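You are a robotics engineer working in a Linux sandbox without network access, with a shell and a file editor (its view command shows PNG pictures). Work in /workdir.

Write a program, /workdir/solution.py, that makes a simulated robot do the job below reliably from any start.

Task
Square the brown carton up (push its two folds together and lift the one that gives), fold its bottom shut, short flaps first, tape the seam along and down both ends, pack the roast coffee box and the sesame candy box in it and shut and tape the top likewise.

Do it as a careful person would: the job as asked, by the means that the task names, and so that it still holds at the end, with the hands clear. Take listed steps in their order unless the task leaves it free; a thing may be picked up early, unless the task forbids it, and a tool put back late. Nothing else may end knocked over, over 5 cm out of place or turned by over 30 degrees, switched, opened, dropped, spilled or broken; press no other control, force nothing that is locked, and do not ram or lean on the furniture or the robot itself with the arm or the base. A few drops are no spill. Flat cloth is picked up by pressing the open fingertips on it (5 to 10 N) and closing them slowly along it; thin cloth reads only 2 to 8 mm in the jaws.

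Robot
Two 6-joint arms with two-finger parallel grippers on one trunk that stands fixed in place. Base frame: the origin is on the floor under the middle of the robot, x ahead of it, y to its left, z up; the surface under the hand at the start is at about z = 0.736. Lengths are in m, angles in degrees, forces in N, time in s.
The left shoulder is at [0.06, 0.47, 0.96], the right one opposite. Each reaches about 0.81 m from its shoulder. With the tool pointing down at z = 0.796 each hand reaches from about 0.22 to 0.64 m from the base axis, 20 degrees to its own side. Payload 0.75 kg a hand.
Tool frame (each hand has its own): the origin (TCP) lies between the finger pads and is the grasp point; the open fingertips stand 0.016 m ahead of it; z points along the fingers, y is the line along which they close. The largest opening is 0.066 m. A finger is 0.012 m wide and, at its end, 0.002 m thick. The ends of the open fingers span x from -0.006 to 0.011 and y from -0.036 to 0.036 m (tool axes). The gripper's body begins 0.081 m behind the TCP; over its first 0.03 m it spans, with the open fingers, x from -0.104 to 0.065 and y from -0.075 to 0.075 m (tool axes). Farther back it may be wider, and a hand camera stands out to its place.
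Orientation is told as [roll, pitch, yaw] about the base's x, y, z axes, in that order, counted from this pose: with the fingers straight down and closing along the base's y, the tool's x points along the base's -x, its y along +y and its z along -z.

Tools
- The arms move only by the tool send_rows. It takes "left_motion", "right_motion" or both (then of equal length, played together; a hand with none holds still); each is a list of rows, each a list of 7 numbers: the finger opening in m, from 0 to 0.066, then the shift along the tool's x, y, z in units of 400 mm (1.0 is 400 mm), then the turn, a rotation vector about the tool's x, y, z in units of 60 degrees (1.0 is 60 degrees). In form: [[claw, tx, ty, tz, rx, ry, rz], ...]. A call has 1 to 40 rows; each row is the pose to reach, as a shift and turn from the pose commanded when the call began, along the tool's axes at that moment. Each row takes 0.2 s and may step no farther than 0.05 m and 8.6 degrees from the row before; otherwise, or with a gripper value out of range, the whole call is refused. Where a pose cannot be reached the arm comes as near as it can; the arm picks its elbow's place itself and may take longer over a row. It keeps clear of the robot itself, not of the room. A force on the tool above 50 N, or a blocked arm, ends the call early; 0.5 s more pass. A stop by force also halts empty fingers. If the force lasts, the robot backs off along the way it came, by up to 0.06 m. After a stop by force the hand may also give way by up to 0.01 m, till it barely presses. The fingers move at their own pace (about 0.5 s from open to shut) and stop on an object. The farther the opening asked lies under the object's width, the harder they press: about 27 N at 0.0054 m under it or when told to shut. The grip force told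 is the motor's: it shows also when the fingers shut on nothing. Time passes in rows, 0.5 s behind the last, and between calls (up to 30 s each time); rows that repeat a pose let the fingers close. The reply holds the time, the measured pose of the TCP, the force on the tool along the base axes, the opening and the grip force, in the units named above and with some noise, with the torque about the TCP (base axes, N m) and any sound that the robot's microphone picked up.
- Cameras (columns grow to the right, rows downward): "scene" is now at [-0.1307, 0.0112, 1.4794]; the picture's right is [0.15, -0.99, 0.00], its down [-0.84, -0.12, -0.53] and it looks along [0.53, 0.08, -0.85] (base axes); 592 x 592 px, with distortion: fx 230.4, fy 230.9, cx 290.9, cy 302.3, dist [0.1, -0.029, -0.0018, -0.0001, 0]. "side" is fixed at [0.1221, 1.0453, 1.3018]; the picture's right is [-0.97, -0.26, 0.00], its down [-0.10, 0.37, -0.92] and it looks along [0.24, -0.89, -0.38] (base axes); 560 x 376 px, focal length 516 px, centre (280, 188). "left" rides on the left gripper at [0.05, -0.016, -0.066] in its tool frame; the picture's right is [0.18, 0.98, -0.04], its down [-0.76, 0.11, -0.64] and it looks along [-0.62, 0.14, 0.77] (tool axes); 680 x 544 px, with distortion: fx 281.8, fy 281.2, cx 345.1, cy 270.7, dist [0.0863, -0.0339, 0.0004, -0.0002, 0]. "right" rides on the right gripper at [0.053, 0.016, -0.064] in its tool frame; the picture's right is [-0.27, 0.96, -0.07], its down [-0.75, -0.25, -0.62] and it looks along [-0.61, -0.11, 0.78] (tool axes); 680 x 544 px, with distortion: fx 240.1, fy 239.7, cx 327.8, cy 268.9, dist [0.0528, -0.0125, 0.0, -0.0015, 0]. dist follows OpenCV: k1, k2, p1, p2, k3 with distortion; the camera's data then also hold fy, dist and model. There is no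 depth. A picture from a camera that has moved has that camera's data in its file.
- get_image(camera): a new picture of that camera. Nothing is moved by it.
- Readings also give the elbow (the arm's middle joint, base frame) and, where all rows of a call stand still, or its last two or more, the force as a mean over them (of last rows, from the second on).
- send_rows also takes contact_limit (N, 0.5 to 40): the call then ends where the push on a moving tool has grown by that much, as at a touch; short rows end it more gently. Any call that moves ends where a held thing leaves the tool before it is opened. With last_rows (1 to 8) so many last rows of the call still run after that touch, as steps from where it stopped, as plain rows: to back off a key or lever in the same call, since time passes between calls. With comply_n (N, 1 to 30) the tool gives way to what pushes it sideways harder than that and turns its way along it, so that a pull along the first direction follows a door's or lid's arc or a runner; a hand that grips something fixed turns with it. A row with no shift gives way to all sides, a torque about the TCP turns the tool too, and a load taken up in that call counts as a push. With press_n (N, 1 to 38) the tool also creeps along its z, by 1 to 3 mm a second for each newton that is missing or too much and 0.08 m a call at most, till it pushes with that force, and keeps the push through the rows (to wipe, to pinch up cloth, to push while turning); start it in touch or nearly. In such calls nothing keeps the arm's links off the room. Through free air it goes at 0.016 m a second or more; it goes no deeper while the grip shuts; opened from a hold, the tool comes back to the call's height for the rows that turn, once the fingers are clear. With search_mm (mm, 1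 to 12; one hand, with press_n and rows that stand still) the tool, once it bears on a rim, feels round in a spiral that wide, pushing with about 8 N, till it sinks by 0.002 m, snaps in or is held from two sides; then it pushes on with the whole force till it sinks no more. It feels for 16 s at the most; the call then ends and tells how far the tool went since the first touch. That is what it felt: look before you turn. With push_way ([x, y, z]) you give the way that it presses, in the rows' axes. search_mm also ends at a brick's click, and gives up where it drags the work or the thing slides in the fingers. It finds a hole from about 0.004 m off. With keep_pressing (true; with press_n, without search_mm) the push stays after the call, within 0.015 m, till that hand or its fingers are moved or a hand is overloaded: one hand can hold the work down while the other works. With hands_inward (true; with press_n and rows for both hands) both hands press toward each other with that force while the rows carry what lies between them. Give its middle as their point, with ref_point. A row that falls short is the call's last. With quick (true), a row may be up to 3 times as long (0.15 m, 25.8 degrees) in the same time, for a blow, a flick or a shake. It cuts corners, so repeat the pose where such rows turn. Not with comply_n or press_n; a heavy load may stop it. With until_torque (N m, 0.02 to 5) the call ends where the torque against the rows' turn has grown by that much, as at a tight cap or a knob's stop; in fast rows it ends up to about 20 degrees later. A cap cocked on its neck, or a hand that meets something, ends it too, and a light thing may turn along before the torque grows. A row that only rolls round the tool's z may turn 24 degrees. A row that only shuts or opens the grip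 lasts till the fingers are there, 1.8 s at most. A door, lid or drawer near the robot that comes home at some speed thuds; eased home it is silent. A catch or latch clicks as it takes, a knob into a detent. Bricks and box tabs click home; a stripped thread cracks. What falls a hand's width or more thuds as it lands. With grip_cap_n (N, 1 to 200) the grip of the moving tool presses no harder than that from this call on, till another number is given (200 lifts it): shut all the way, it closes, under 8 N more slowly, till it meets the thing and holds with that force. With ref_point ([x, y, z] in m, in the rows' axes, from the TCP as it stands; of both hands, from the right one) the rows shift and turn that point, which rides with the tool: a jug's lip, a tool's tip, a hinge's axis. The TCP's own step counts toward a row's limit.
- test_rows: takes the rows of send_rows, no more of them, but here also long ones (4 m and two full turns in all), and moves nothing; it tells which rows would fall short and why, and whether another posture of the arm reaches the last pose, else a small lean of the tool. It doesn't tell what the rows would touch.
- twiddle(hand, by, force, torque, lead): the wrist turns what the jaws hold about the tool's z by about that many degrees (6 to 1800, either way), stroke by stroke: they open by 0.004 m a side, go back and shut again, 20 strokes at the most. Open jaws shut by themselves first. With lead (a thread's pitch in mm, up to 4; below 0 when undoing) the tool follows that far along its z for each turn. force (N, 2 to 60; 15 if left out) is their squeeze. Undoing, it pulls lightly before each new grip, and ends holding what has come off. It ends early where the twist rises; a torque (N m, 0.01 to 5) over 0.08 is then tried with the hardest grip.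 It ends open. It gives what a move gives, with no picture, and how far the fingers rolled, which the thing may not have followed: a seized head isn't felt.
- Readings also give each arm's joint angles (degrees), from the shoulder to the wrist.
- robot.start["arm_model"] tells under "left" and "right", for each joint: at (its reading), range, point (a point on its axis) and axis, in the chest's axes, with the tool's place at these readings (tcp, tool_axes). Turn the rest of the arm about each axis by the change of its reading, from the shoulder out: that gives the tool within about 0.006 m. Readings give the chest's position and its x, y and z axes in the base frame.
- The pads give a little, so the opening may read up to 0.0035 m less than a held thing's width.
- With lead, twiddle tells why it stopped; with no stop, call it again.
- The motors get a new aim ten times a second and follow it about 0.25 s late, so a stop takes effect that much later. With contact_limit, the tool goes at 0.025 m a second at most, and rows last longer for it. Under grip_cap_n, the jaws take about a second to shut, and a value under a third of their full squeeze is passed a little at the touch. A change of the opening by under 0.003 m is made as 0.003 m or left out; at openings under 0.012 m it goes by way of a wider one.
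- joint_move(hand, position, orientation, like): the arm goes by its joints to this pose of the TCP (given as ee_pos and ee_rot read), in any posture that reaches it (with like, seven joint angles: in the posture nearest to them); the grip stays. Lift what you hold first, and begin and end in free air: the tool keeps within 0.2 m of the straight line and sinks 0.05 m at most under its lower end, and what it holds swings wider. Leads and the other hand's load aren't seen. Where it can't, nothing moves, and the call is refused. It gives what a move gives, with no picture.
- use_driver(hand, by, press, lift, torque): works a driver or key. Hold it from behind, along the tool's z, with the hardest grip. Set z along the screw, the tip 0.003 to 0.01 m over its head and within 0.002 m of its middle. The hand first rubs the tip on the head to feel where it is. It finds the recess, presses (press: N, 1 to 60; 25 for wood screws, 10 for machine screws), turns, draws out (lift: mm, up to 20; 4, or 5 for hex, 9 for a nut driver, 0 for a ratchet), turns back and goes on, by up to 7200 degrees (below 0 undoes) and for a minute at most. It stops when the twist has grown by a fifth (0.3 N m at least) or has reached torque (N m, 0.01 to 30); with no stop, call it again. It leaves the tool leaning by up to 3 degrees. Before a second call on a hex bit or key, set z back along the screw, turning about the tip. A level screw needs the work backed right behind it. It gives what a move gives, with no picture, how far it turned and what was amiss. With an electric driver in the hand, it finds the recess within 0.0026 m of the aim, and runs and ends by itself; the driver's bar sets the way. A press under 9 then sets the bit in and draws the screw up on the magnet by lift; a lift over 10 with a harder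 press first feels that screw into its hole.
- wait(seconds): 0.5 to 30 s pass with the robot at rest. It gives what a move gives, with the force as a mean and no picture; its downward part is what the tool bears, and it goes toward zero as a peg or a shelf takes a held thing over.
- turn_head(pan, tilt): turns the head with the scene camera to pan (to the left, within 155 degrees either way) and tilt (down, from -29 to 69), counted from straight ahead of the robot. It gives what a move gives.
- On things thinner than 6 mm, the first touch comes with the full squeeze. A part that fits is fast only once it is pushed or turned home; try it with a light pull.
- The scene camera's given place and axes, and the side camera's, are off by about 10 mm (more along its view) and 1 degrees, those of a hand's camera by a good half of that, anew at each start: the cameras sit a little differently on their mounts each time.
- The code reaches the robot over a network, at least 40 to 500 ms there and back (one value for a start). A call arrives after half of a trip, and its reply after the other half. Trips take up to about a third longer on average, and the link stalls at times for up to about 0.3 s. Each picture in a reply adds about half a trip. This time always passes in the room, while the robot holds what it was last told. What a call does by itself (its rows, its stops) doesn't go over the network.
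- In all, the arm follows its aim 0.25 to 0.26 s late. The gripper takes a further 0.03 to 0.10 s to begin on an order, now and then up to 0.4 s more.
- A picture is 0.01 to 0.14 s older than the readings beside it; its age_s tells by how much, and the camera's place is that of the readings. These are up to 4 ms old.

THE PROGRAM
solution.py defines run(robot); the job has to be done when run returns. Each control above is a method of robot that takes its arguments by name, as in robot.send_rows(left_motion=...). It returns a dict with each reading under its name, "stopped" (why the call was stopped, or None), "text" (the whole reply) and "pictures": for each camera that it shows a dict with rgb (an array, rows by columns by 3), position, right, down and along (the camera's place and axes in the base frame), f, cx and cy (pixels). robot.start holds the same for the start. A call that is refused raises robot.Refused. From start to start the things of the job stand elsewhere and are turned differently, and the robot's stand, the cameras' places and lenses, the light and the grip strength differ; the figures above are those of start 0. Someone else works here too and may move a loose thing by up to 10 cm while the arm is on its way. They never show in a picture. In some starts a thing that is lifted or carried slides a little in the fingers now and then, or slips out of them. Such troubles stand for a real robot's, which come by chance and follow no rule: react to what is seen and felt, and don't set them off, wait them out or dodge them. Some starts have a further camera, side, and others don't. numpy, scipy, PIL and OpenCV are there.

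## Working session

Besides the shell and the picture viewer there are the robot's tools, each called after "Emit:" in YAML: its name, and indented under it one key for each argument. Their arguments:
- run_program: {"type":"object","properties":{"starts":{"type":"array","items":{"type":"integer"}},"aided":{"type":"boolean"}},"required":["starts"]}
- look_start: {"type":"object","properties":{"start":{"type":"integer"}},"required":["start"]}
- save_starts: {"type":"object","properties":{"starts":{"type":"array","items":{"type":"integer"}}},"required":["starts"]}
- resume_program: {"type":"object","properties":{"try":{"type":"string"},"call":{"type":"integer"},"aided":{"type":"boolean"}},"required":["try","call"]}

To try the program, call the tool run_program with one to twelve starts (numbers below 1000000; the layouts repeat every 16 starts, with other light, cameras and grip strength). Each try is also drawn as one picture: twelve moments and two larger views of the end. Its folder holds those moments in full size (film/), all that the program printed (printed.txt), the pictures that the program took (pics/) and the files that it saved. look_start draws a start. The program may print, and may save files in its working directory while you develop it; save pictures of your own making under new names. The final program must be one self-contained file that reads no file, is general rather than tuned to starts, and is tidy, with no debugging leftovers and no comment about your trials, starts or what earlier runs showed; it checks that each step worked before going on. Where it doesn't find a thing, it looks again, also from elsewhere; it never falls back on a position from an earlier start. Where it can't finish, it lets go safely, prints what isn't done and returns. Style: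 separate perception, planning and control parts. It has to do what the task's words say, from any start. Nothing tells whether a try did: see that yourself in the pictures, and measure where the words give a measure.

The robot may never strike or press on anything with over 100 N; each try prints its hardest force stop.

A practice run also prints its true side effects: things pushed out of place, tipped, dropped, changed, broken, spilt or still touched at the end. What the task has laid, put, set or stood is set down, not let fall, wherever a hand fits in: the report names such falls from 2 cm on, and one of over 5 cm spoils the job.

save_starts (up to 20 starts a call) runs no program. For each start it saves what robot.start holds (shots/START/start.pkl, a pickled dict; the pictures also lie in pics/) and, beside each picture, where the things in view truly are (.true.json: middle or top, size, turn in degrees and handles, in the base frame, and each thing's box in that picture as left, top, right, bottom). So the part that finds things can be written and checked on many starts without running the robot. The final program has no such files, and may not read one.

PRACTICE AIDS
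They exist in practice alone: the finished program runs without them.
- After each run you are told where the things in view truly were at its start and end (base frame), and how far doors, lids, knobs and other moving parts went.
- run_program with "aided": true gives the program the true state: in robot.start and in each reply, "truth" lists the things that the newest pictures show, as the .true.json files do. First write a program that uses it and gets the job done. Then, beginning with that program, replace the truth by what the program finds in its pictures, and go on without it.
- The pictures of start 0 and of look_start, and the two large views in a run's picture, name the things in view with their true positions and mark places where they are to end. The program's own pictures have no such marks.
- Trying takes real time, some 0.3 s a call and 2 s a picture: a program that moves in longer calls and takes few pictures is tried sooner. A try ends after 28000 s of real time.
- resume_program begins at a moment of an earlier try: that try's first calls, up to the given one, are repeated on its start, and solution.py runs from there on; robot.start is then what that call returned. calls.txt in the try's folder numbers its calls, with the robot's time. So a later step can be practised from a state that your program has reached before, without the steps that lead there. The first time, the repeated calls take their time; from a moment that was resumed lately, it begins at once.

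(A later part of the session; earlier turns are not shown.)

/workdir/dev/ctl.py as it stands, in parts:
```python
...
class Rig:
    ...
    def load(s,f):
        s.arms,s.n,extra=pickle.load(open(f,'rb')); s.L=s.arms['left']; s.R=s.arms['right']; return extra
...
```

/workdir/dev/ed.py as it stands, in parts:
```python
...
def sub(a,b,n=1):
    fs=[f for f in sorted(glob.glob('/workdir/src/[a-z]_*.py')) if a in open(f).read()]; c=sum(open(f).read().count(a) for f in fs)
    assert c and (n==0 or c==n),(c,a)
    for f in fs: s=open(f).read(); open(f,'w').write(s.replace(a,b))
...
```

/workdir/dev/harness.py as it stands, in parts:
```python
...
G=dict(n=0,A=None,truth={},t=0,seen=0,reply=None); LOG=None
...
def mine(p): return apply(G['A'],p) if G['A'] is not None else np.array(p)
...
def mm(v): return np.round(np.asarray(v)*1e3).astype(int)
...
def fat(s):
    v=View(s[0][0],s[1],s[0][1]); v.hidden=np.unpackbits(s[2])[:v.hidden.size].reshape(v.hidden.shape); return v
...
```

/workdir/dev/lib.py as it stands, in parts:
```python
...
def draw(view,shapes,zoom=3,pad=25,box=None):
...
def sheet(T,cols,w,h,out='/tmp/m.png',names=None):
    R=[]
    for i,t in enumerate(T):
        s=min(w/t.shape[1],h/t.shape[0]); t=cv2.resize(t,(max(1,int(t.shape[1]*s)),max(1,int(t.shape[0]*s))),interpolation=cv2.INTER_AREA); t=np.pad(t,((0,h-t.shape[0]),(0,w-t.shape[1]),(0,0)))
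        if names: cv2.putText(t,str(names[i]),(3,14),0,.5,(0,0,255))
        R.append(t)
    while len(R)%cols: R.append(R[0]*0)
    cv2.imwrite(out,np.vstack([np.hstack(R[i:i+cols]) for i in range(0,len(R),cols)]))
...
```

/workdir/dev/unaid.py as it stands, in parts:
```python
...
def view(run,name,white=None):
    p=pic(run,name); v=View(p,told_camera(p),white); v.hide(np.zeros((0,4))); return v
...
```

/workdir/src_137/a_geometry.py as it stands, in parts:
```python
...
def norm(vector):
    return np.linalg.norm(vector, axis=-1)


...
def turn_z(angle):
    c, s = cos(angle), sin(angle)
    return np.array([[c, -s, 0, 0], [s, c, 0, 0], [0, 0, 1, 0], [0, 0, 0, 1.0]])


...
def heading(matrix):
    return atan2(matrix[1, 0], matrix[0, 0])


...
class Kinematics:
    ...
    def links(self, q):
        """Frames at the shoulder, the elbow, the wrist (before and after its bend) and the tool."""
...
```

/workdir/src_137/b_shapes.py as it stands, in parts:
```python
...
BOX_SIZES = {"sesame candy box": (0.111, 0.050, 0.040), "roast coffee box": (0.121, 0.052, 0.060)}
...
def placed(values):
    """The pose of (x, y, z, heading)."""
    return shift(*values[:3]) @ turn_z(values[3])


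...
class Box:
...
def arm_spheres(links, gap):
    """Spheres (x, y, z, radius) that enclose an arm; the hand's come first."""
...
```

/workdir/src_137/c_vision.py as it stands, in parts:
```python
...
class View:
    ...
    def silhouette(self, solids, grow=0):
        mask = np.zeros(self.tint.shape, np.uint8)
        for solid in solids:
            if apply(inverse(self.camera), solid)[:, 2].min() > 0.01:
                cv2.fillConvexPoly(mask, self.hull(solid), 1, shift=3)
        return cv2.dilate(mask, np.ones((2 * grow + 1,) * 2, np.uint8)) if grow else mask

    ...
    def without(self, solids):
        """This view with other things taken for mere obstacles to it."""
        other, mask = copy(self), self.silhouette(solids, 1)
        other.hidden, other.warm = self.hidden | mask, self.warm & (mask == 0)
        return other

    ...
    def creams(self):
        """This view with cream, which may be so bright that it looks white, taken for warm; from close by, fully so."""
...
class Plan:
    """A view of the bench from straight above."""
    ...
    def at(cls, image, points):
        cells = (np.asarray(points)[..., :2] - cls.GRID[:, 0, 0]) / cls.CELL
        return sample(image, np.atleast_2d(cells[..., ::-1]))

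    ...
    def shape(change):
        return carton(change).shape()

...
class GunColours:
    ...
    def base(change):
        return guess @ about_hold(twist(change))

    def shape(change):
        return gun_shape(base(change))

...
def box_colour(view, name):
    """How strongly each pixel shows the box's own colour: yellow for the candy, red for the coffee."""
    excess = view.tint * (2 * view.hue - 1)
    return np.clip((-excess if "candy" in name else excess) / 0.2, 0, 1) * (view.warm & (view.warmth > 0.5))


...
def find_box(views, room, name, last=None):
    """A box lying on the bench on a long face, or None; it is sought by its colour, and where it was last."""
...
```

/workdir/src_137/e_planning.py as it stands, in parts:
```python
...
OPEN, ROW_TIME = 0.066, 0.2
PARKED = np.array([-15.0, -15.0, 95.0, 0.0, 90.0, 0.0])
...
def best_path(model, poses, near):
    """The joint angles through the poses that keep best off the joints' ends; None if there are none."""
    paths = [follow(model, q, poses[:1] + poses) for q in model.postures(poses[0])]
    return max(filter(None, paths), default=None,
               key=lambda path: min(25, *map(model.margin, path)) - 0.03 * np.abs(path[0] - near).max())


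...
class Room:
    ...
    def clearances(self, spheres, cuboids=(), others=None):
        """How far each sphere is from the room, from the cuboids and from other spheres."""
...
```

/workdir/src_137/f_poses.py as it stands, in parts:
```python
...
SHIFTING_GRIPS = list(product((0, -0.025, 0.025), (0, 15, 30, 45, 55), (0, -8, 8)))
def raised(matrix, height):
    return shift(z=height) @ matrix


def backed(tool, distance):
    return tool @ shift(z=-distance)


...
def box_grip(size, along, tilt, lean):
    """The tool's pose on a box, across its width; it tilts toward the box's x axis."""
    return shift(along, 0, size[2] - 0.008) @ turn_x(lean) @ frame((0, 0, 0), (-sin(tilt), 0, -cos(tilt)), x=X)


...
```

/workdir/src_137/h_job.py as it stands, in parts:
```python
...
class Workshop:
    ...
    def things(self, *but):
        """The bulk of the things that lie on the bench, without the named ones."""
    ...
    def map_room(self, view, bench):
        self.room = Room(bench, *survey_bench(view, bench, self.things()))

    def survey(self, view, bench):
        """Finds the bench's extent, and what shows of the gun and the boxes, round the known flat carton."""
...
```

```bash
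cd /workdir; dev/build.sh; grep -E "see_box|Trying|^done|squeeze_box|reach_down" runs/138_start275/log.txt | cut -c1-230 | head -30; ls runs/138_start275 | grep -v png | tr '\n' ' '; grep -n "^class Room" -A50 src/e_planning.py
```

```text
  2863  15806 137327 /workdir/solution.py
done cal: call 60 t=124
done places: call 67 t=136
69 see_box [set_aside:291<make_room:223] roast  [0.399 0.186 0.729] 160 err [ 5  6 -7] 0.4 size [-4 -1 -2] sup [0.89, 0.78] 0.1s
73 see_box [take_box:249<set_aside:297<make_room:223] roast  [0.397 0.185 0.729] 160 err [ 3  5 -5] 0.3 size [1 1 1] sup [0.88, 0.7, 0.88, 0.7, 0.88, 0.7, 0.28, 0.25, 0.88, 0.53, 0.52, 0.47] 1.2s
  77 159s [squeeze_box:234<take_box:259<set_aside:297] l [398 185 786] lag[-1  0  0] F[-3  3  1] g0.0/24N
  78 161s [squeeze_box:237<take_box:259<set_aside:297] l [398 185 786] lag[-1  0  0] F[-3  2  0] g0.0/24N
  79 162s [squeeze_box:237<take_box:259<set_aside:297] l [398 185 786] lag[-1  0  0] F[-3  3  1] g0.0/24N
  80 164s [squeeze_box:237<take_box:259<set_aside:297] l [398 185 786] lag[-1  0  0] F[-2  3  2] g0.0/23N
80 Trying again, because the fingers missed the roast coffee box
88 see_box [set_aside:291<make_room:223] roast  [0.45  0.263 0.729] 157 err [ 6  7 -6] -0.3 size [-3 -1 -2] sup [1.0, 0.9] 0.1s
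92 see_box [take_box:249<set_aside:297<make_room:223] roast  [0.446 0.262 0.729] 157 err [ 2  6 -5] -0.3 size [0 1 1] sup [0.93, 0.72] 0.2s
  96 193s [squeeze_box:234<take_box:259<set_aside:297] l [449 260 786] lag[-3  2 -1] F[-4  2  2] g54.3/7N
  97 195s [squeeze_box:237<take_box:259<set_aside:297] l [449 260 786] lag[-3  2 -1] F[-3  1  2] g54.3/8N
  98 197s [squeeze_box:237<take_box:259<set_aside:297] l [448 260 786] lag[-2  1  0] F[-5  3  2] g54.3/8N
  99 199s [squeeze_box:237<take_box:259<set_aside:297] l [449 260 786] lag[-3  2 -1] F[-5  2  4] g54.3/9N
done room1: call 109 t=215
111 see_box [set_aside:291<make_room:223] sesame [0.577 0.166 0.729] -6 err [ 2  1 -1] -0.0 size [-5 -3 -3] sup [0.98, 0.93] 0.1s
112 Trying again, because the right hand cannot take the sesame candy box
120 see_box [set_aside:291<make_room:223] sesame [0.577 0.166 0.729] -6 err [ 2  1 -1] -0.0 size [-5 -3 -3] sup [0.98, 0.93] 0.1s
121 Trying again, because the right hand cannot take the sesame candy box
129 see_box [set_aside:291<make_room:223] sesame [0.577 0.166 0.729] -6 err [ 2  1 -1] 0.1 size [-5 -3 -3] sup [0.98, 0.93] 0.1s
130 Trying again, because the right hand cannot take the sesame candy box
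138 see_box [set_aside:291<make_room:223] sesame [0.577 0.166 0.729] -6 err [ 2  1 -1] 0.1 size [-5 -3 -3] sup [0.98, 0.9] 0.1s
139 Trying again, because the right hand cannot take the sesame candy box
147 see_box [set_aside:291<make_room:223] sesame [0.577 0.166 0.729] -6 err [ 2  1 -1] 0.1 size [-5 -3 -3] sup [0.98, 0.9] 0.1s
148 Trying again, because the right hand cannot take the sesame candy box
156 see_box [set_aside:291<make_room:223] sesame [0.577 0.166 0.729] -6 err [ 2  1 -1] 0.1 size [-5 -3 -3] sup [0.98, 0.88] 0.1s
cal.pkl calls.txt film log.txt pics places.pkl printed.txt rec.pkl room1.pkl solution.py v059_flat.pkl v064_gun.pkl v069_box.pkl v073_box.pkl v088_box.pkl v092_box.pkl v111_box.pkl v120_box.pkl v129_box.pkl v138_box.pkl v147_box.pkl v156_box.pkl 80:class Room:
81-    """What stands still: the bench, foreign things on it, the robot's deck and whatever is beside the robot."""
82-
83-    STEEP, TALL, DEPTH, HALF_WIDTH = 0.1, 0.28, 0.77, 0.82
84-    DECK = cuboid((-0.3, -0.62, 0.7), (DECK_EDGE, 0.62, DECK_TOP))
85-
86-    def __init__(self, bench, inside, clear):
87-        self.bench, self.inside, self.clear = bench, inside, clear
88-
89-    def clearances(self, spheres, cuboids=(), others=None):
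90-        """How far each sphere is from the room, from the cuboids and from other spheres."""
91-        points, height = spheres[:, :3], spheres[:, 2] - self.bench
92-        foreign = Plan.at(self.clear, points[:, :2].clip(Plan.GRID[:, 0, 0], Plan.GRID[:, -2, -2]))
93-        distances = [height, self.DEPTH - points[:, 0], self.HALF_WIDTH - np.abs(points[:, 1]),
94-                     np.maximum(foreign + 0.5 * (height - self.STEEP).clip(min=0), height - self.TALL),
95-                     cuboid_distances(points, [self.DECK, *cuboids])]
96-        if others is not None:
97-            distances.append(sphere_distances(points, others))
98-        return np.min(distances, axis=0) - spheres[:, 3]
99-
100-
101-class Router:
102-    """Finds ways between two sets of joint angles; near either end a way may be as tight as that end is."""
103-
104-    LEVERS = np.array([1, 1, 1, 0.5, 0.5, 0.35])
105-    LOW, HIGH = np.array([(-60, -60, 15, -172, -100, -172), (110, 65, 165, 172, 120, 172)])
106-    MARGIN = 0.035
107-
108-    def __init__(self, spheres_at, clearances, allowed, start, goal):
109-        self.spheres_at, self.clearances, self.allowed = spheres_at, clearances, allowed
110-        self.start, self.goal = start, goal
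111-        self.ends = [(spheres[:, :3], clearances(spheres)) for spheres in map(spheres_at, (start, goal))]
112-
113-    def free(self, q):
114-        spheres = self.spheres_at(q)
115-        needed = np.min([gaps + 0.15 * norm(spheres[:, :3] - points) for points, gaps in self.ends], axis=0)
116-        return self.allowed(q) and np.all(self.clearances(spheres) > np.minimum(needed - 0.004, self.MARGIN))
117-
118-    def line(self, a, b):
119-        return np.linspace(a, b, int(np.abs((b - a) * self.LEVERS).max() / 2.5) + 2)[1:]
120-
121-    def grow(self, tree, target):
122-        """Adds a branch that goes from the nearest one as far as it can toward the target."""
123-        branch = tree[np.argmin(norm((np.array([branch[-1] for branch in tree]) - target) * self.LEVERS))]
124-        reached = list(takewhile(self.free, self.line(branch[-1], target)))
125-        if reached:
126-            branch = branch + reached[-1:]
127-            tree.append(branch)
128-        return branch
129-
130-    def shortened(self, route):
```

```bash
cd /workdir/dev; cat > /tmp/g.py <<'EOF'
import sys; sys.path.insert(0,'/workdir/dev')
from harness import *
J=pickle.load(open('/workdir/runs/138_start275/room1.pkl','rb'))
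if not isinstance(J,Job): print(type(J),[type(x) for x in (J.values() if isinstance(J,dict) else J)]); J=[x for x in (J.values() if isinstance(J,dict) else J) if isinstance(x,Job)][0]
d=pickle.load(open('/workdir/runs/138_start275/v111_box.pkl','rb')); box=d['result']; J.boxes[box.name]=box
cub=J.things(box.name); m=J.left.model; R=[]
for turn,(al,t,le) in product((0,180),SHIFTING_GRIPS):
    tool=box.base@turn_z(turn)@box_grip(box.size,al,t,le); p=best_path(m,[backed(tool,.09),tool,raised(tool,.04)],PARKED)
    if p:
        S=[arm_spheres(m.links(q),OPEN) for q in p]; C=np.array([J.room.clearances(s,cub) for s in S]); i,k=np.unravel_index(C.argmin(),C.shape)
        R.append((round(C.min()*1e3,1),turn,al,t,le,round(min(q[2] for q in p)),int(i),int(k),mm(S[i][k]),round(J.room.clearances(S[i])[k]*1e3)))
for r in sorted(R,key=lambda r:-r[0])[:8]: print(*r)
print(len(R),J.room.bench)
im=np.clip(J.room.clear*1500+60*(J.room.clear>0),0,255).astype(np.uint8)[::-1,::-1]; print(im.shape,Plan.GRID[:,0,0],Plan.GRID[:,-1,-1])
sheet([cv2.cvtColor(np.ascontiguousarray(im),cv2.COLOR_GRAY2BGR),np.ascontiguousarray(d['views'][0][0][0]['rgb'][60:330,120:480,::-1])],2,640,480)
EOF
python3 /tmp/g.py; grep -n "^class Plan" -A75 ../src/c_vision.py | head -120
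```

```text
<class 'tuple'> [<class 'lib.Job'>, <class 'dict'>, <class 'str'>]
-22.7 180 0.025 30 -8 80 3 4 [559 203 756   7] -23
-23.1 180 0.025 15 -8 64 3 6 [548 209 790  22] -23
-23.8 180 0.025 30 0 84 3 13 [568 167 901  38] -24
-24.6 180 0.025 45 -8 90 3 4 [561 203 757   7] -25
-25.0 180 0.025 45 0 93 3 4 [561 202 752   7] -25
-25.6 180 0.025 45 8 96 3 4 [561 200 748   7] -26
-25.6 180 0.025 55 -8 95 3 4 [563 202 758   7] -26
-26.0 180 0.025 55 0 97 3 4 [562 202 754   7] -26
44 0.7285841172765128
(160, 310) [ 0.1  -0.85] [0.895 0.695]
222:class Plan:
223-    """A view of the bench from straight above."""
224-
225-    CELL = 0.005
226-    GRID = np.mgrid[0.1:0.9:CELL, -0.85:0.7:CELL]
227-    NEAR = GRID[0] < 0.74
228-
229-    def __init__(self, view, height):
230-        self.pixels = view.project(np.dstack([*self.GRID, np.full(self.GRID[0].shape, height)]))
231-
232-    def of(self, image):
233-        return sample(image.astype(np.float32), self.pixels)
234-
235-    @classmethod
236-    def at(cls, image, points):
237-        cells = (np.asarray(points)[..., :2] - cls.GRID[:, 0, 0]) / cls.CELL
238-        return sample(image, np.atleast_2d(cells[..., ::-1]))
239-
240-    def match(self, layers, headings, within=NEAR):
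241-        """The (x, y, heading) at which templates, given as functions of local x and y, score best."""
242-        dx, dy = np.mgrid[-50:51, -50:51] * self.CELL
243-        images = [(self.of(image), template) for image, template in layers]
244-        best = (-np.inf, None)
245-        for angle in headings:
246-            x, y = dx * cos(angle) + dy * sin(angle), dy * cos(angle) - dx * sin(angle)
247-            score = sum(cv2.filter2D(image, -1, template(x, y).astype(np.float32), borderType=cv2.BORDER_CONSTANT)
248-                        for image, template in images)
249-            score = np.where(within, score, -np.inf)
250-            cell = np.unravel_index(np.argmax(score), score.shape)
251-            if score[cell] > best[0]:
252-                best = (score[cell], (self.GRID[0][cell], self.GRID[1][cell], angle))
253-        return best[1]
254-
255-
256-def framed_rectangle(length, width, rim):
257-    """A template that wants its inside filled and its rim empty."""
258-    def template(x, y):
259-        out = np.maximum(np.abs(x) - length / 2, np.abs(y) - width / 2)
260-        return np.where(out < 0, 1.0, np.where(out < rim, -0.5, 0.0))
261-    return template
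262-
263-
264-def card_pixels(view):
265-    return view.warm & (view.warmth < 1.15) & (view.hue > 0.3) & (view.hue < 0.7)
266-
267-
268-def slot_darkness(view, base):
269-    """How clearly the slots between short and long flaps show where this reading puts them."""
270-    x, y = np.meshgrid(WIDTH - LENGTH / 2 + np.arange(-0.016, 0.0161, 0.001),
271-                       np.r_[-0.115:-0.06:0.004, 0.06:0.115:0.004])
272-    pixels = view.project(apply(base, np.dstack([x, y, flat_top(x)])))
273-    red = sample(view.rgb[..., 0], pixels)
274-    rows = (sample(view.warm.astype(np.uint8), pixels)[:, [0, -1]] > 0.5).all(axis=1)
275-    return (np.median(red, axis=1) - red.min(axis=1))[rows].mean() if rows.sum() > 5 else 0.0
276-
277-
278-def find_flat_carton(views, bench, height_spread=0.0, last=None):
279-    """The base of the flat carton, or None. Its slots, or its last known pose, tell which end is which."""
280-    scene, template = views[0], framed_rectangle(LENGTH + WIDTH, 2 * HALF_TUBE, 0.03)
281-    x, y, angle = Plan(scene, bench + 0.01).match([(scene.votes(card_pixels(scene)), template)], range(-180, 0, 4))
282-    guesses = [(x - WIDTH / 2 * cos(a), y - WIDTH / 2 * sin(a), bench, a) for a in (angle, angle + 180)]
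283-    readings = [fit(views, lambda values: flat_shape(placed(values)), guess, (0.02, 0.02, height_spread, 5))
284-                for guess in guesses]
285-    if last is None:
286-        best = max(readings, key=lambda reading: slot_darkness(scene, placed(reading.values)))
287-    else:
288-        best = max(readings, key=lambda reading: cos(reading.values[3] - heading(last)))
289-    return placed(best.values) if best.good else None
290-
291-
292-def fit_carton(views, guess, spread, bench):
293-    """Seeks the opened carton close to a guess, then farther off; gives (how well the views bear it out, carton)."""
294-    def carton(change):
295-        return guess.changed(change) if bench is None else guess.changed(change).resting(bench)
296-
297-    def shape(change):
```

View /tmp/m.png

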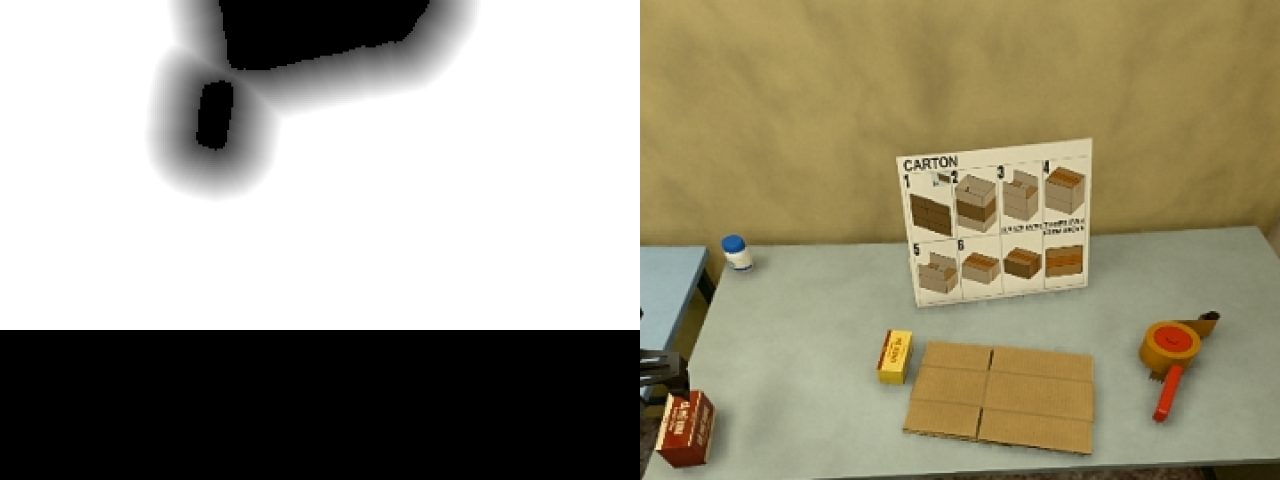

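```bash
cd /workdir; grep -n "Room(" src/*.py; grep -n "def choose_places" -A22 src/h_job.py; grep -n "def calibrate\b" -A22 src/h_job.py; grep -n "def survey\|def free_bench\|def bench_map\|def find_bench\|def clear_bench" -A28 src/*.py | cut -d- -f3-; sed -n 14,112p src/h_job.py
```

```text
src/h_job.py:35:        self.room = Room(BENCH_HEIGHT, *np.ones(Plan.GRID.shape))
src/h_job.py:103:        self.room = Room(bench, *survey_bench(view, bench, self.things()))
205:    def choose_places(self):
206-        view = self.sight.look()[0]
207-        self.survey(view, self.flat[2, 3])
208-        self.see_gun()
209-        for name in BOX_SIZES.keys() - self.boxes.keys():
210-            self.see_box(name)
211-        self.map_room(view, self.room.bench)
212-        self.park(self.left, self.right)
213-        self.places = Places(self.room, self.right.model, self.gun)
214-
215-    def make_room(self):
216-        """Sets the next box down beside the work place, ready for packing; the handiest one comes first."""
217-        def handiness(name):
218-            return max((merit for merit, _, _ in self.grasps(self.left, name, SHIFTING_GRIPS)), default=-np.inf)
219-
220-        for name in set(self.astray) - self.boxes.keys():
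221-            self.see_box(name)
222-        name = max(self.astray, key=handiness)
223-        self.set_aside(name)
224-        self.astray.remove(name)
225-
226-    # Boxes
227-
167:    def calibrate(self):
168-        """Looks at the flat carton from many sides, to learn where the cameras and the fingers truly are."""
169-        for arm in self.rig.arms:
170-            self.rig.swing(arm, [PARKED], OPEN)
171-        self.sight.scene_camera = None
172-        for pan, tilt in ((0, 55), (15, 48), (-15, 62)):
173-            self.rig.call("turn_head", pan=pan, tilt=tilt)
174-            self.rig.wait(0.5)
175-            shots = [self.sight.shot()]
176-            scene = shots[0][2]
177-            self.flat = before = find_flat_carton([scene], BENCH_HEIGHT, 0.015, self.flat)
178-            if before is not None:
179-                break
180-        else:
181-            raise Failure("the flat carton is not to be seen")
182-        self.survey(scene, before[2, 3])
183-        target = flat_middle(before)[:3, 3]
184-        for arm in self.rig.arms:
185-            for q in telling_views(arm.model, self.viewpoints(arm, target, 0.22, 90), target, 8):
186-                self.swing(arm, q)
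187-                self.rig.wait(0.5)
188-                shots.append(self.sight.shot(arm))
189-            self.park(arm)
src/c_vision.py:477:def survey_bench(view, bench, things):
    """Two plans: how far each place is inside the bench's edge, and how far from things foreign to the job."""
    plan = Plan(view, bench)
    shade = np.log(cv2.GaussianBlur(view.rgb, (0, 0), 1.2) + 0.02)
    contrast = cv2.morphologyEx(shade, cv2.MORPH_GRADIENT, np.ones((3, 3), np.uint8)).max(axis=2)
    plain = (np.ptp(shade, axis=2) < 0.14) & (shade[..., 1] > -0.55) & (contrast < 0.06) & (view.hidden == 0)
    bare = plan.of(plain) > 0.5
    known = cv2.dilate(plan.of(view.silhouette(things)), disc(0.025)) > 0.5
    areas = cv2.connectedComponents(cv2.morphologyEx((bare | known).astype(np.uint8), cv2.MORPH_OPEN, disc(0.03)))[1]
    free = areas == np.argmax(np.bincount(areas[known & (areas > 0)], minlength=1))
    top = np.zeros(free.shape, np.uint8)
    cv2.fillConvexPoly(top, cv2.convexHull(cv2.findNonZero((free & ~known).astype(np.uint8))), 1)
    foreign = cv2.erode(top, disc(0.015)) & ~free & (plan.of(view.hidden) < 0.5)
    foreign = cv2.morphologyEx(foreign, cv2.MORPH_OPEN, disc(0.02)) > 0
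    return distance_from(top == 0), distance_from(foreign)

src/h_job.py:105:    def survey(self, view, bench):
        """Finds the bench's extent, and what shows of the gun and the boxes, round the known flat carton."""
        self.boxes, self.gun = {}, find_gun([view.without(flat_shape(self.flat))], bench)
        self.map_room(view, bench)
        for name in 2 * list(BOX_SIZES):
            box = find_box([view.without(self.things(name))], self.room, name)
            if box:
                self.boxes[name] = box
        self.map_room(view, bench)

    def swing(self, arm, goal, grip=None):
        """Takes an arm to these joint angles, round whatever is in the way and never turning its load over."""
        arm.ease()
        other = self.rig.other(arm)
        cuboids, others = self.things(), other.spheres(other.q)
        least = min(0.02, elbow_room(arm.model, arm.aim_q), elbow_room(arm.model, goal)) - 0.005

        def allowed(q):
            return arm.model.tool(q)[2, :3] @ arm.cargo.top > -0.3 and elbow_room(arm.model, q) > least

        def clearances(spheres):
            return self.room.clearances(spheres, cuboids, others)

        for _ in range(TRIES):
            route = Router(arm.spheres, clearances, allowed, arm.aim_q, goal).route()
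            require(route, f"the {arm.name} arm finds no way")
            with suppress(FellShort):
                return self.rig.swing(arm, route, grip)
        raise Failure(f"the {arm.name} arm does not follow its way")
STANDING_SPREAD = (0.025, 0.025, 0, 0, 0, 10, 8, 3, 3, 3, 3)
OPEN_SPREAD = (0.025, 0.025, 0, 0, 0, 8, 1.5, 3, 3, 8, 6)
SHUT_SPREAD = (0.025, 0.025, 0, 0, 0, 8, 1.5, 0, 0, 0, 0)


def require(condition, complaint):
    if not condition:
        raise Failure(complaint)


def close_to(a, b, distance, angle):
    return norm((a - b)[:3, 3]) < distance and norm(rotation_between(a, b)) < angle


class Workshop:
    """What is known of the bench and the things on it, and how the arms get about among them."""

    def __init__(self, robot):
        self.rig = Rig(robot)
        self.sight = Sight(self.rig)
        self.left, self.right = self.rig.arms
        self.room = Room(BENCH_HEIGHT, *np.ones(Plan.GRID.shape))
        self.flat = self.carton = self.gun = None
        self.boxes = {}

    def things(self, *but):
        """The bulk of the things that lie on the bench, without the named ones."""
        bulks = {name: box.shape() for name, box in self.boxes.items()}
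        if self.gun is not None:
            bulks["tape gun"] = gun_bulk(self.gun)
        if self.carton or self.flat is not None:
            bulks["carton"] = self.carton.shape() if self.carton else flat_bulk(self.flat)
        return [solid for name, bulk in bulks.items() if name not in but for solid in bulk]

    def views_of(self, name, *arms):
        return [view.without(self.things(name)) for view in self.sight.look(*arms)]

    def glances(self, name, arms):
        """Views in which to seek a thing: as the arms stand, then with the idle ones parked, then from their hands."""
        views = self.views_of(name, *arms)
        yield views
        if arms:
            yield from (views[1:], views[:1])
            return
        idle = [arm for arm in self.rig.arms if not arm.holds and not arm.push.any()]
        self.park(*idle)
        yield self.views_of(name)
        for arm in idle:
            for ahead, share in ((0.42, 0.75), (0.42, 0), (0.58, 0.4), (0.64, 0.85)):
                target = np.array([ahead, share * arm.model.shoulder[1], self.room.bench])
                for q in self.viewpoints(arm, target, 0.33, 1):
                    self.swing(arm, q, OPEN)
                    yield self.views_of(name, arm)[1:]
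            self.park(arm)

    def viewpoints(self, arm, target, nearest, count):
        def is_free(q):
            return self.room.clearances(arm.spheres(q), cuboids, other.spheres(other.q)).min() > 0.06

        cuboids, other = self.things(), self.rig.other(arm)
        return viewpoints(arm.model, target, (nearest, 0.38), is_free, count)

    def seek(self, name, find, arms):
        for found in map(find, self.glances(name, arms)):
            if found is not None:
                return found
        raise Failure(f"the {name} is not to be seen")

    def see_flat(self, *arms):
        self.flat = self.seek("carton", lambda views: find_flat_carton(views, self.room.bench, last=self.flat), arms)
        self.carton = None
        return self.flat

    def see_carton(self, guess, spread, *arms, resting=True, or_else=()):
        bench = self.room.bench if resting else None
        carton = find_carton(self.views_of("carton", *arms), (guess, *or_else), spread, bench)
        require(carton, "the carton does not look as it should")
        self.flat, self.carton = None, carton
        return carton

    def see_box(self, name, *arms):
        self.boxes[name] = self.seek(name, lambda views: find_box(views, self.room, name, self.boxes.get(name)), arms)
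        return self.boxes[name]

    def see_gun(self, *arms):
        self.gun = self.seek("tape gun", lambda views: find_gun(views, self.room.bench, self.gun), arms)
        return self.gun

    def map_room(self, view, bench):
        self.room = Room(bench, *survey_bench(view, bench, self.things()))

    def survey(self, view, bench):
        """Finds the bench's extent, and what shows of the gun and the boxes, round the known flat carton."""
        self.boxes, self.gun = {}, find_gun([view.without(flat_shape(self.flat))], bench)
        self.map_room(view, bench)
        for name in 2 * list(BOX_SIZES):
            box = find_box([view.without(self.things(name))], self.room, name)
            if box:
                self.boxes[name] = box
```

```bash
cd /workdir/dev; sed -n 416,476p ../src/c_vision.py; cat > /tmp/g2.py <<'EOF'
import sys; sys.path.insert(0,'/workdir/dev')
from harness import *
for s in('cal','places'):
    J=pickle.load(open(f'/workdir/runs/138_start275/{s}.pkl','rb'))[0]
    print(s,{n:(mm(b.base[:3,3]),round(heading(b.base)),mm(b.size)) for n,b in J.boxes.items()})
d=pickle.load(open('/workdir/runs/138_start275/v064_gun.pkl','rb')); v=fat(d['views'][0])
sheet([draw(v,[b.shape() for b in J.boxes.values()],3,60),np.ascontiguousarray(d['views'][0][0][0]['rgb'][60:330,120:480,::-1])],2,640,480)
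EOF
python3 /tmp/g2.py
```

```text
def fit_box(views, colour, guess, doubt):
    """How well the views bear a box out that lies near the guess and shows its colour, and that box."""
    def shape(change):
        return guess.changed(change).shape()

    start = settle(views, shape, np.zeros(10), doubt * np.array([0.01, 0.01, 0, 0, 0, 15, 0, 0, 0, 0]))
    result = fit(views, shape, start, (0.02, 0.02, 0, 0, 0, 10, 0.025, 0.001, 0.0005, 0.0005), 4, settled=True)
    covered = views[0].silhouette(shape(result.values)) > views[0].hidden
    needed = 0.6 if guess.base[0, 3] < WORK_DEPTH else 0.85
    plausible = result.support > needed and result.points >= 18 and colour[covered].sum() > 0.12 * covered.sum()
    return result.support * plausible, guess.changed(result.values)


def find_box(views, room, name, last=None):
    """A box lying on the bench on a long face, or None; it is sought by its colour, and where it was last."""
    size, colour = np.array(BOX_SIZES[name]), box_colour(views[0], name)
    views = [view.creams() for view in views]
    plan = Plan(views[0], room.bench + size[2] / 2)
    layer = colour + 0.25 * views[0].warm - 0.15, framed_rectangle(size[0] + 0.02, size[1] + 0.03, 0.04)
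    untried = Plan.NEAR & ((room.inside > 0) | (Plan.GRID[0] < 0.35))
    best, found = 0, None
    for _ in range(3):
        x, y, angle = plan.match([layer], range(0, 180, 15), untried)
        untried &= np.hypot(Plan.GRID[0] - x, Plan.GRID[1] - y) > 0.09
        for doubt in (1, 0.15):
            for order, odds in (([0, 1, 2], 1.0), ([0, 2, 1], 0.8)):
                support, box = fit_box(views, colour, Box(name, placed((x, y, room.bench, angle)), size[order]), doubt)
                if support * odds > best:
                    best, found = support * odds, box
            if best > 0.88:
                return found
    if last and not found:
        best, found = fit_box(views, colour, last, 0)
    return found if best else None


def find_packed(view, carton, name):
    """How far along the carton its inside is yellower, for the candy, or redder, for the coffee, than card; or None."""
    along, across = np.mgrid[-0.105:0.105:0.002, -0.06:0.06:0.002]
    height = np.full(along.shape, 2 * CARD - HALF_SHUT + BOX_SIZES[name][2])
    pixels = view.project(apply(carton.middle, np.dstack([along, across, height])))
    shown = sample(view.hidden, pixels, outside=1.0) < 0.5
    if shown.sum() < 500:
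        return None
    excess = sample(cv2.GaussianBlur(view.rgb, (0, 0), 0.8) @ np.array([1, -2, 1]), pixels)[shown]
    excess -= np.median(excess)
    coloured = excess < -0.13 if "candy" in name else excess > 0.15
    return np.mean(np.percentile(along[shown][coloured], (20, 80))) if coloured.mean() > 0.012 else None


def disc(radius):
    cells = 2 * int(radius / Plan.CELL) + 1
    return cv2.getStructuringElement(cv2.MORPH_ELLIPSE, (cells, cells))


def distance_from(mask):
    """Each place's distance from a part of the plan, negative within it."""
    outside, inside = (cv2.distanceTransform(part.astype(np.uint8), cv2.DIST_L2, 5) for part in (~mask, mask))
    return (outside - inside) * Plan.CELL


cal {'sesame candy box': (array([ 277, -510,  739]), 93, array([111,  40,  50])), 'roast coffee box': (array([397, 180, 739]), -20, array([124,  54,  62]))}
places {'sesame candy box': (array([ 283, -499,  729]), 95, array([111,  50,  40])), 'roast coffee box': (array([399, 186, 729]), -20, array([124,  54,  62]))}
```

View /tmp/m.png

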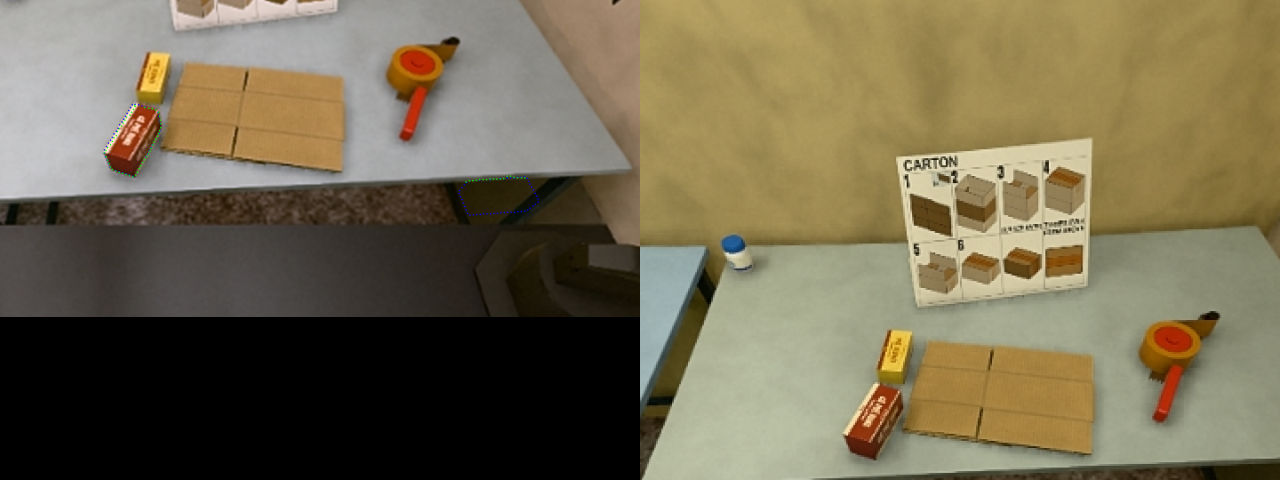

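```bash
cd /workdir/dev; ls *.py | tr '\n' ' '; grep -n "^def fit(" -A42 ../src/c_vision.py | cut -d- -f2-; cat > /tmp/g3.py <<'EOF'
import sys; sys.path.insert(0,'/workdir/dev')
from harness import *
import lib
J=pickle.load(open(f'/workdir/runs/138_start275/places.pkl','rb'))[0]
d=pickle.load(open('/workdir/runs/138_start275/v064_gun.pkl','rb')); v=fat(d['views'][0])
fb=lib.fit_box; ft=lib.fit; L=[]
def ft2(*a,**k): L.append(ft(*a,**k)); return L[-1]
def fb2(views,colour,g,doubt):
    s,b=fb(views,colour,g,doubt); m=views[0].silhouette(b.shape())>views[0].hidden
    print(mm(b.base[:2,3]),round(s,2),round(L[-1].support,2),L[-1].points,'col',colour[m].mean().round(2),'red',np.percentile(views[0].rgb[...,0][m],(50,90)).round(2)); return s,b
lib.fit=ft2; lib.fit_box=fb2
n='sesame candy box'; find_box([v.without(J.things(n))],J.room,n)
vs=[v.without(J.things(n)).creams()]; fb2(vs,box_colour(v,n),Box(n,placed((.577,.166,.729,-6)),np.array(BOX_SIZES[n])),.15)
EOF
python3 /tmp/g3.py
```

```text
_a.py a_geometry.py across.py allstarts.py ba.py boxcand.py callmap.py calstudy.py cam.py coll.py crop.py ctl.py dry.py dry2.py ed.py edgestat.py ends.py fin.py fine.py fitmodel.py fitmodel2.py fitsag.py foldstat.py forces.py gaps.py gunmap.py gunplace.py gunreg.py gunsides.py gunswing.py guntrue.py handview.py harness.py held.py inside.py kin.py lib.py mkcal.py mont.py pry.py reachmap.py rebox.py rebox2.py rec.py recal.py recarton.py regun.py regun2.py regun3.py rips.py roller.py sc.py seal.py sealchk.py sealprof.py shutcheck.py steps.py stiff.py strip.py strips.py t_cal.py t_cal2.py t_grasp.py t_gun.py t_lay.py t_occ.py t_spot.py t_stand.py unaid.py walltorque.py wl.py wrap.py x_recal.py 201:def fit(views, shape, guess, spread, reach=6.0, settled=False):
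    """Fits a shape's silhouette to the edges in the first view, then in all; values with no spread stay fixed."""
    guess, spread = np.array(guess, float), np.array(spread, float)
    basis = np.diag(spread)[spread > 0]
    state = np.zeros(len(basis))
    rounds = [[reach], [0.7 * reach], [3.0], [2.0]]
    if len(views) > 1:
        rounds = [[reach] + [30.0] * (len(views) - 1)] if settled else rounds
        rounds += [[2.0] + [span] * (len(views) - 1) for span in (22.0, 12.0, 7.0, 4.0, 3.0)]
    for spans in rounds:
        edges = [view.edges(shape(guess + state @ basis), span) for view, span in zip(views, spans)]

        def misfits(state):
            solids = shape(guess + state @ basis)
            return np.concatenate([edge.misfit(view, solids) / span for view, edge, span in zip(views, edges, spans)])

        state = least_squares(lambda s: np.r_[soften(misfits(s), 1 / 3), s], state, max_nfev=12).x
    near = int((np.abs(misfits(state)) < 0.65).sum())
    return Fit(guess + state @ basis, near / max(sum(edge.in_view for edge in edges), 1), near)


class Plan:
    """A view of the bench from straight above."""

    CELL = 0.005
    GRID = np.mgrid[0.1:0.9:CELL, -0.85:0.7:CELL]
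    NEAR = GRID[0] < 0.74

    def __init__(self, view, height):
        self.pixels = view.project(np.dstack([*self.GRID, np.full(self.GRID[0].shape, height)]))

    def of(self, image):
        return sample(image.astype(np.float32), self.pixels)

    @classmethod
    def at(cls, image, points):
        cells = (np.asarray(points)[..., :2] - cls.GRID[:, 0, 0]) / cls.CELL
        return sample(image, np.atleast_2d(cells[..., ::-1]))

    def match(self, layers, headings, within=NEAR):
        """The (x, y, heading) at which templates, given as functions of local x and y, score best."""
        dx, dy = np.mgrid[-50:51, -50:51] * self.CELL
        images = [(self.of(image), template) for image, template in layers]
[582 167] 0.89 0.89 34 col 0.85 red [1.2  1.48]
[569 167] 0.94 0.94 33 col 0.85 red [1.2  1.48]
[582 167] 0.89 0.89 34 col 0.85 red [1.2  1.48]
```

```bash
cd /workdir/dev; sed -i '/^n=.sesame/,$d' /tmp/g3.py; cat >> /tmp/g3.py <<'EOF'
fbx=lib.find_box
def fbx2(views,room,name,last=None): print(name,'inside',Plan.at(room.inside,[(.577,.166)])); return fbx(views,room,name,last)
lib.find_box=fbx2
J.survey(v,J.room.bench)
EOF
python3 /tmp/g3.py | awk '!s[$0]++'; cat rebox2.py; cat allstarts.py
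```

```text
sesame candy box inside [-0.041]
[543 138] 0.0 0.52 14 col 0.72 red [0.89 1.47]
[536 137] 0.0 0.52 14 col 0.71 red [0.89 1.47]
[603 131] 0.0 0.52 16 col 0.64 red [1.18 1.47]
[598 128] 0.0 0.48 15 col 0.64 red [1.18 1.47]
[ 283 -503] 0.75 0.75 18 col 0.46 red [0.24 0.26]
[ 282 -493] 0.64 0.64 18 col 0.46 red [0.24 0.26]
[ 282 -499] 0.67 0.67 18 col 0.45 red [0.24 0.27]
[ 264 -714] 0.0 0.15 8 col 0.09 red [0.68 0.8 ]
[ 258 -706] 0.0 0.17 7 col 0.09 red [0.68 0.8 ]
[ 263 -691] 0.0 0.24 10 col 0.13 red [0.62 0.78]
[ 258 -692] 0.0 0.21 8 col 0.11 red [0.64 0.78]
roast coffee box inside [-0.041]
[399 186] 0.89 0.89 42 col 0.69 red [0.86 1.42]
[405 187] 0.78 0.78 36 col 0.68 red [0.86 1.42]
[543 138] 0.0 0.38 8 col 0.71 red [0.89 1.47]
[533 136] 0.0 0.47 9 col 0.7 red [0.87 1.47]
from harness import *
import glob,multiprocessing as mp
cv2.setNumThreads(1)
def cre(variant):
    def creams(self):
        close = self.camera[2, 3] - BENCH_HEIGHT < 0.6
        green = cv2.GaussianBlur(self.rgb[..., 1], (0, 0), 0.8)
        glare = 1.5 * (green - 1.17).clip(min=0)
        other = copy(self)
        if variant in 'bd':
            grey = ((np.abs(self.warmth) < 0.07) & (self.hidden == 0)).astype(np.float32)
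            k=(61,61) if close else (21,21)
            bench = (cv2.blur(green * grey, k) + 0.01) / (cv2.blur(grey, k) + 0.01)
            glare = np.maximum(glare, 1.5*(green - 1.08 * bench).clip(min=0) * ((self.warmth - 0.04) / 0.06).clip(0, 1))
        if variant=='e':
            glare = np.maximum(glare, 10*(green - 1.02).clip(0,0.15) * self.warmth.clip(0, 0.1))
        top = 0.15 if variant in 'cd' else 0.22
        other.tint = 0.44 / top * (self.warmth + glare).clip(-0.05, top) if close else self.tint + glare
        other.warm = (self.warmth + glare > (0.16 if variant!='c' or not close else 0.11)) & (other.tint > 0.19) & (self.hidden == 0)
        return other
    return creams
def one(f):
    d=pickle.load(open(f,'rb')); G['A']=d['A']; G['truth']=d['truth']
    t=d['truth'].get(d['args'][0])
    if 'room' not in d or G['A'] is None or not t or t['tilt']>3 and abs(t['tilt']-90)>3 and t['tilt']<177: return None
    V=[fat(s).without(d['things']) for s in d['views']]; R={}
    for var in VAR:
        if var!='s': View.creams=cre(var)
        LAST.clear(); b=find_box(V,d['room'],d['args'][0])
        R[var]=None if not b else np.r_[(b.base[:3,3]+b.size[2]/2*Z-mine(t['centre']))@b.base[:3,:3]*1e3,wrap(heading(b.base)-t['yaw']-heading(G['A']),180),(b.size-t['size'])*1e3,max(x.support for x in LAST)]
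    return f[14:-8],len(V),R
VAR=sys.argv[1]
F=sorted(sum((glob.glob('/workdir/runs/%s*/v*_box.pkl'%a) for a in sys.argv[2:]),[]))
with mp.Pool(2) as p: A=[a for a in p.map(one,F,4) if a]
def bad(e,n): return e is None or abs(e[1])>(6 if n==1 else 3.5) or abs(e[5])>(5 if n==1 else 4)
for f,n,R in A:
    if any(bad(e,n) for e in R.values()): print(f,n,' | '.join(v+(' None' if e is None else ' y%.1f w%.1f s%.2f'%(e[1],e[5],e[7])) for v,e in R.items()))
for v in VAR:
  for n in (1,2):
    E=np.array([R[v] for f,m,R in A if m==n and R[v] is not None and abs(R[v][:2]).max()<30]); print(v,n,len(E),E.mean(0).round(2),E.std(0).round(2))
from lib import *
import glob
class Bot: pass
for k in range(32):
    Bot.start=s=start(k); J=Job(Bot); R=J.rig
    tt={x['name']:x for f in sorted(glob.glob(f'/workdir/shots/{k}/pics/*.true.json')) for x in json.load(open(f))['things']}
    p=s['pictures']['scene']; v=View(p,told_camera(p)); v.hide(np.vstack([a.spheres(a.q) for a in R.arms])); J.flat=find_flat_carton([v],BENCH_HEIGHT,.015)
    if J.flat is None: print(k,'noflat'); continue
    xs=np.arange(0.13,0.24,0.001); e=[]
    for y in(-.3,-.1,.1,.3):
        g=sample(v.rgb[...,0],v.project(np.c_[xs,0*xs+y,0*xs+DECK_TOP])); e.append(xs[np.argmax(g>g[:15].mean()+.25)])
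    J.survey(v,J.flat[2,3])
    print(k,round((J.flat[2,3]-tt['roast coffee box']['foot_top_z'][0])*1e3),len(J.boxes),f'{np.median(e)*1e3:.0f} {Plan.at(J.room.inside,(0.385,-0.04))[0]*1e3:.0f}',end=' ; ' if k%4<3 else '\n')
```

```bash
cd /workdir/dev; sed -n 189,204p ../src/h_job.py; cat > surveyreg.py <<'EOF'
"""survey on the first gun views of aided runs, and find_box on all saved box views, against the truth"""
from harness import *
import glob,multiprocessing as mp
cv2.setNumThreads(1)
def err(b,d,n):
    t=d['truth'].get(n); G['A']=d['A']
    if not t or d['A'] is None: return 0
    return 999 if not b else round(norm((b.base[:3,3]-mine(t['centre']))[:2])*1e3)
def sv(r):
    try:
        f=sorted(glob.glob(r+'v0[5-9]*_gun.pkl'))[0]; d=pickle.load(open(f,'rb')); J=pickle.load(open(r+'cal.pkl','rb'))[0]
    except Exception: return None
    J.survey(fat(d['views'][0]),d['bench']); return 'S'+r[14:-1],[err(J.boxes.get(n),d,n) for n in BOX_SIZES]
def fb(f):
    try: d=pickle.load(open(f,'rb')); n=d['args'][0]; d['room']
    except Exception: return None
    return 'B'+f[14:-8],[err(find_box([fat(s).without(d['things']) for s in d['views']],d['room'],n),d,n)]
R=[r[:-7] for r in sorted(glob.glob('/workdir/runs/*/cal.pkl')) if int(r[14:17])>=88]
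F=[f for f in sorted(glob.glob('/workdir/runs/*/v*_box.pkl')) if int(f[14:17])>=102]
with mp.Pool(2) as p: A=[a for a in p.map(sv,R,2)+p.map(fb,F,4) if a]
print(sum(a[0][0]=='S' for a in A),sum(a[0][0]=='B' for a in A),[a for a in A if max(a[1])>22])
EOF
time timeout 280 python3 surveyreg.py
python3 - <<'EOF'
from ed import *
sub('''    return np.clip((-excess if "candy" in name else excess) / 0.2, 0, 1) * (view.warm & (view.warmth > 0.5))''',
'''    vivid = view.warm & (view.warmth > 0.5) & (view.rgb[..., 0] > 0.38)
    return np.clip((-excess if "candy" in name else excess) / 0.2, 0, 1) * vivid''')
sub('((room.inside > 0) | (Plan.GRID[0] < 0.35))','((room.inside > -0.07) | (Plan.GRID[0] < 0.35))')
sub('''                self.boxes[name] = box
        self.map_room(view, bench)
''','''                self.boxes[name] = box
                self.map_room(view, bench)
''')
EOF
time timeout 280 python3 surveyreg.py
```

```text
            self.park(arm)
        require(close_to(before, self.see_flat(), 0.003, 1), "the carton was moved while it was measured")
        calibration = Calibration({arm.name: arm.told for arm in self.rig.arms}, scene.camera, before)
        require(np.percentile(calibration.solve(shots), 25) > 0.5, "the cameras do not agree")
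        self.sight.scene_camera, self.flat = calibration.scene, placed(calibration.base)
        for arm in self.rig.arms:
            arm.model = calibration.arms[arm.name]
        self.calibrated_at = flat_middle(self.flat)

    def calibrate_again(self):
        """A calibration holds best where it was made, so it is made anew if the carton has come far since."""
        self.park(self.left, self.right)
        if not close_to(flat_middle(self.places.opening), self.calibrated_at, 0.12, 45):
            self.calibrate()
        self.choose_places()

80 393 [('S088_start48', [2, 999]), ('S094_start48', [3, 999]), ('S094_start67', [999, 1]), ('S102_start80', [4, 999]), ('S102_start83', [362, 2])]
80 393 []
real	2m34.144s
user	4m54.643s
sys	0m3.871s

real	2m35.564s
user	4m59.640s
sys	0m5.602s
```

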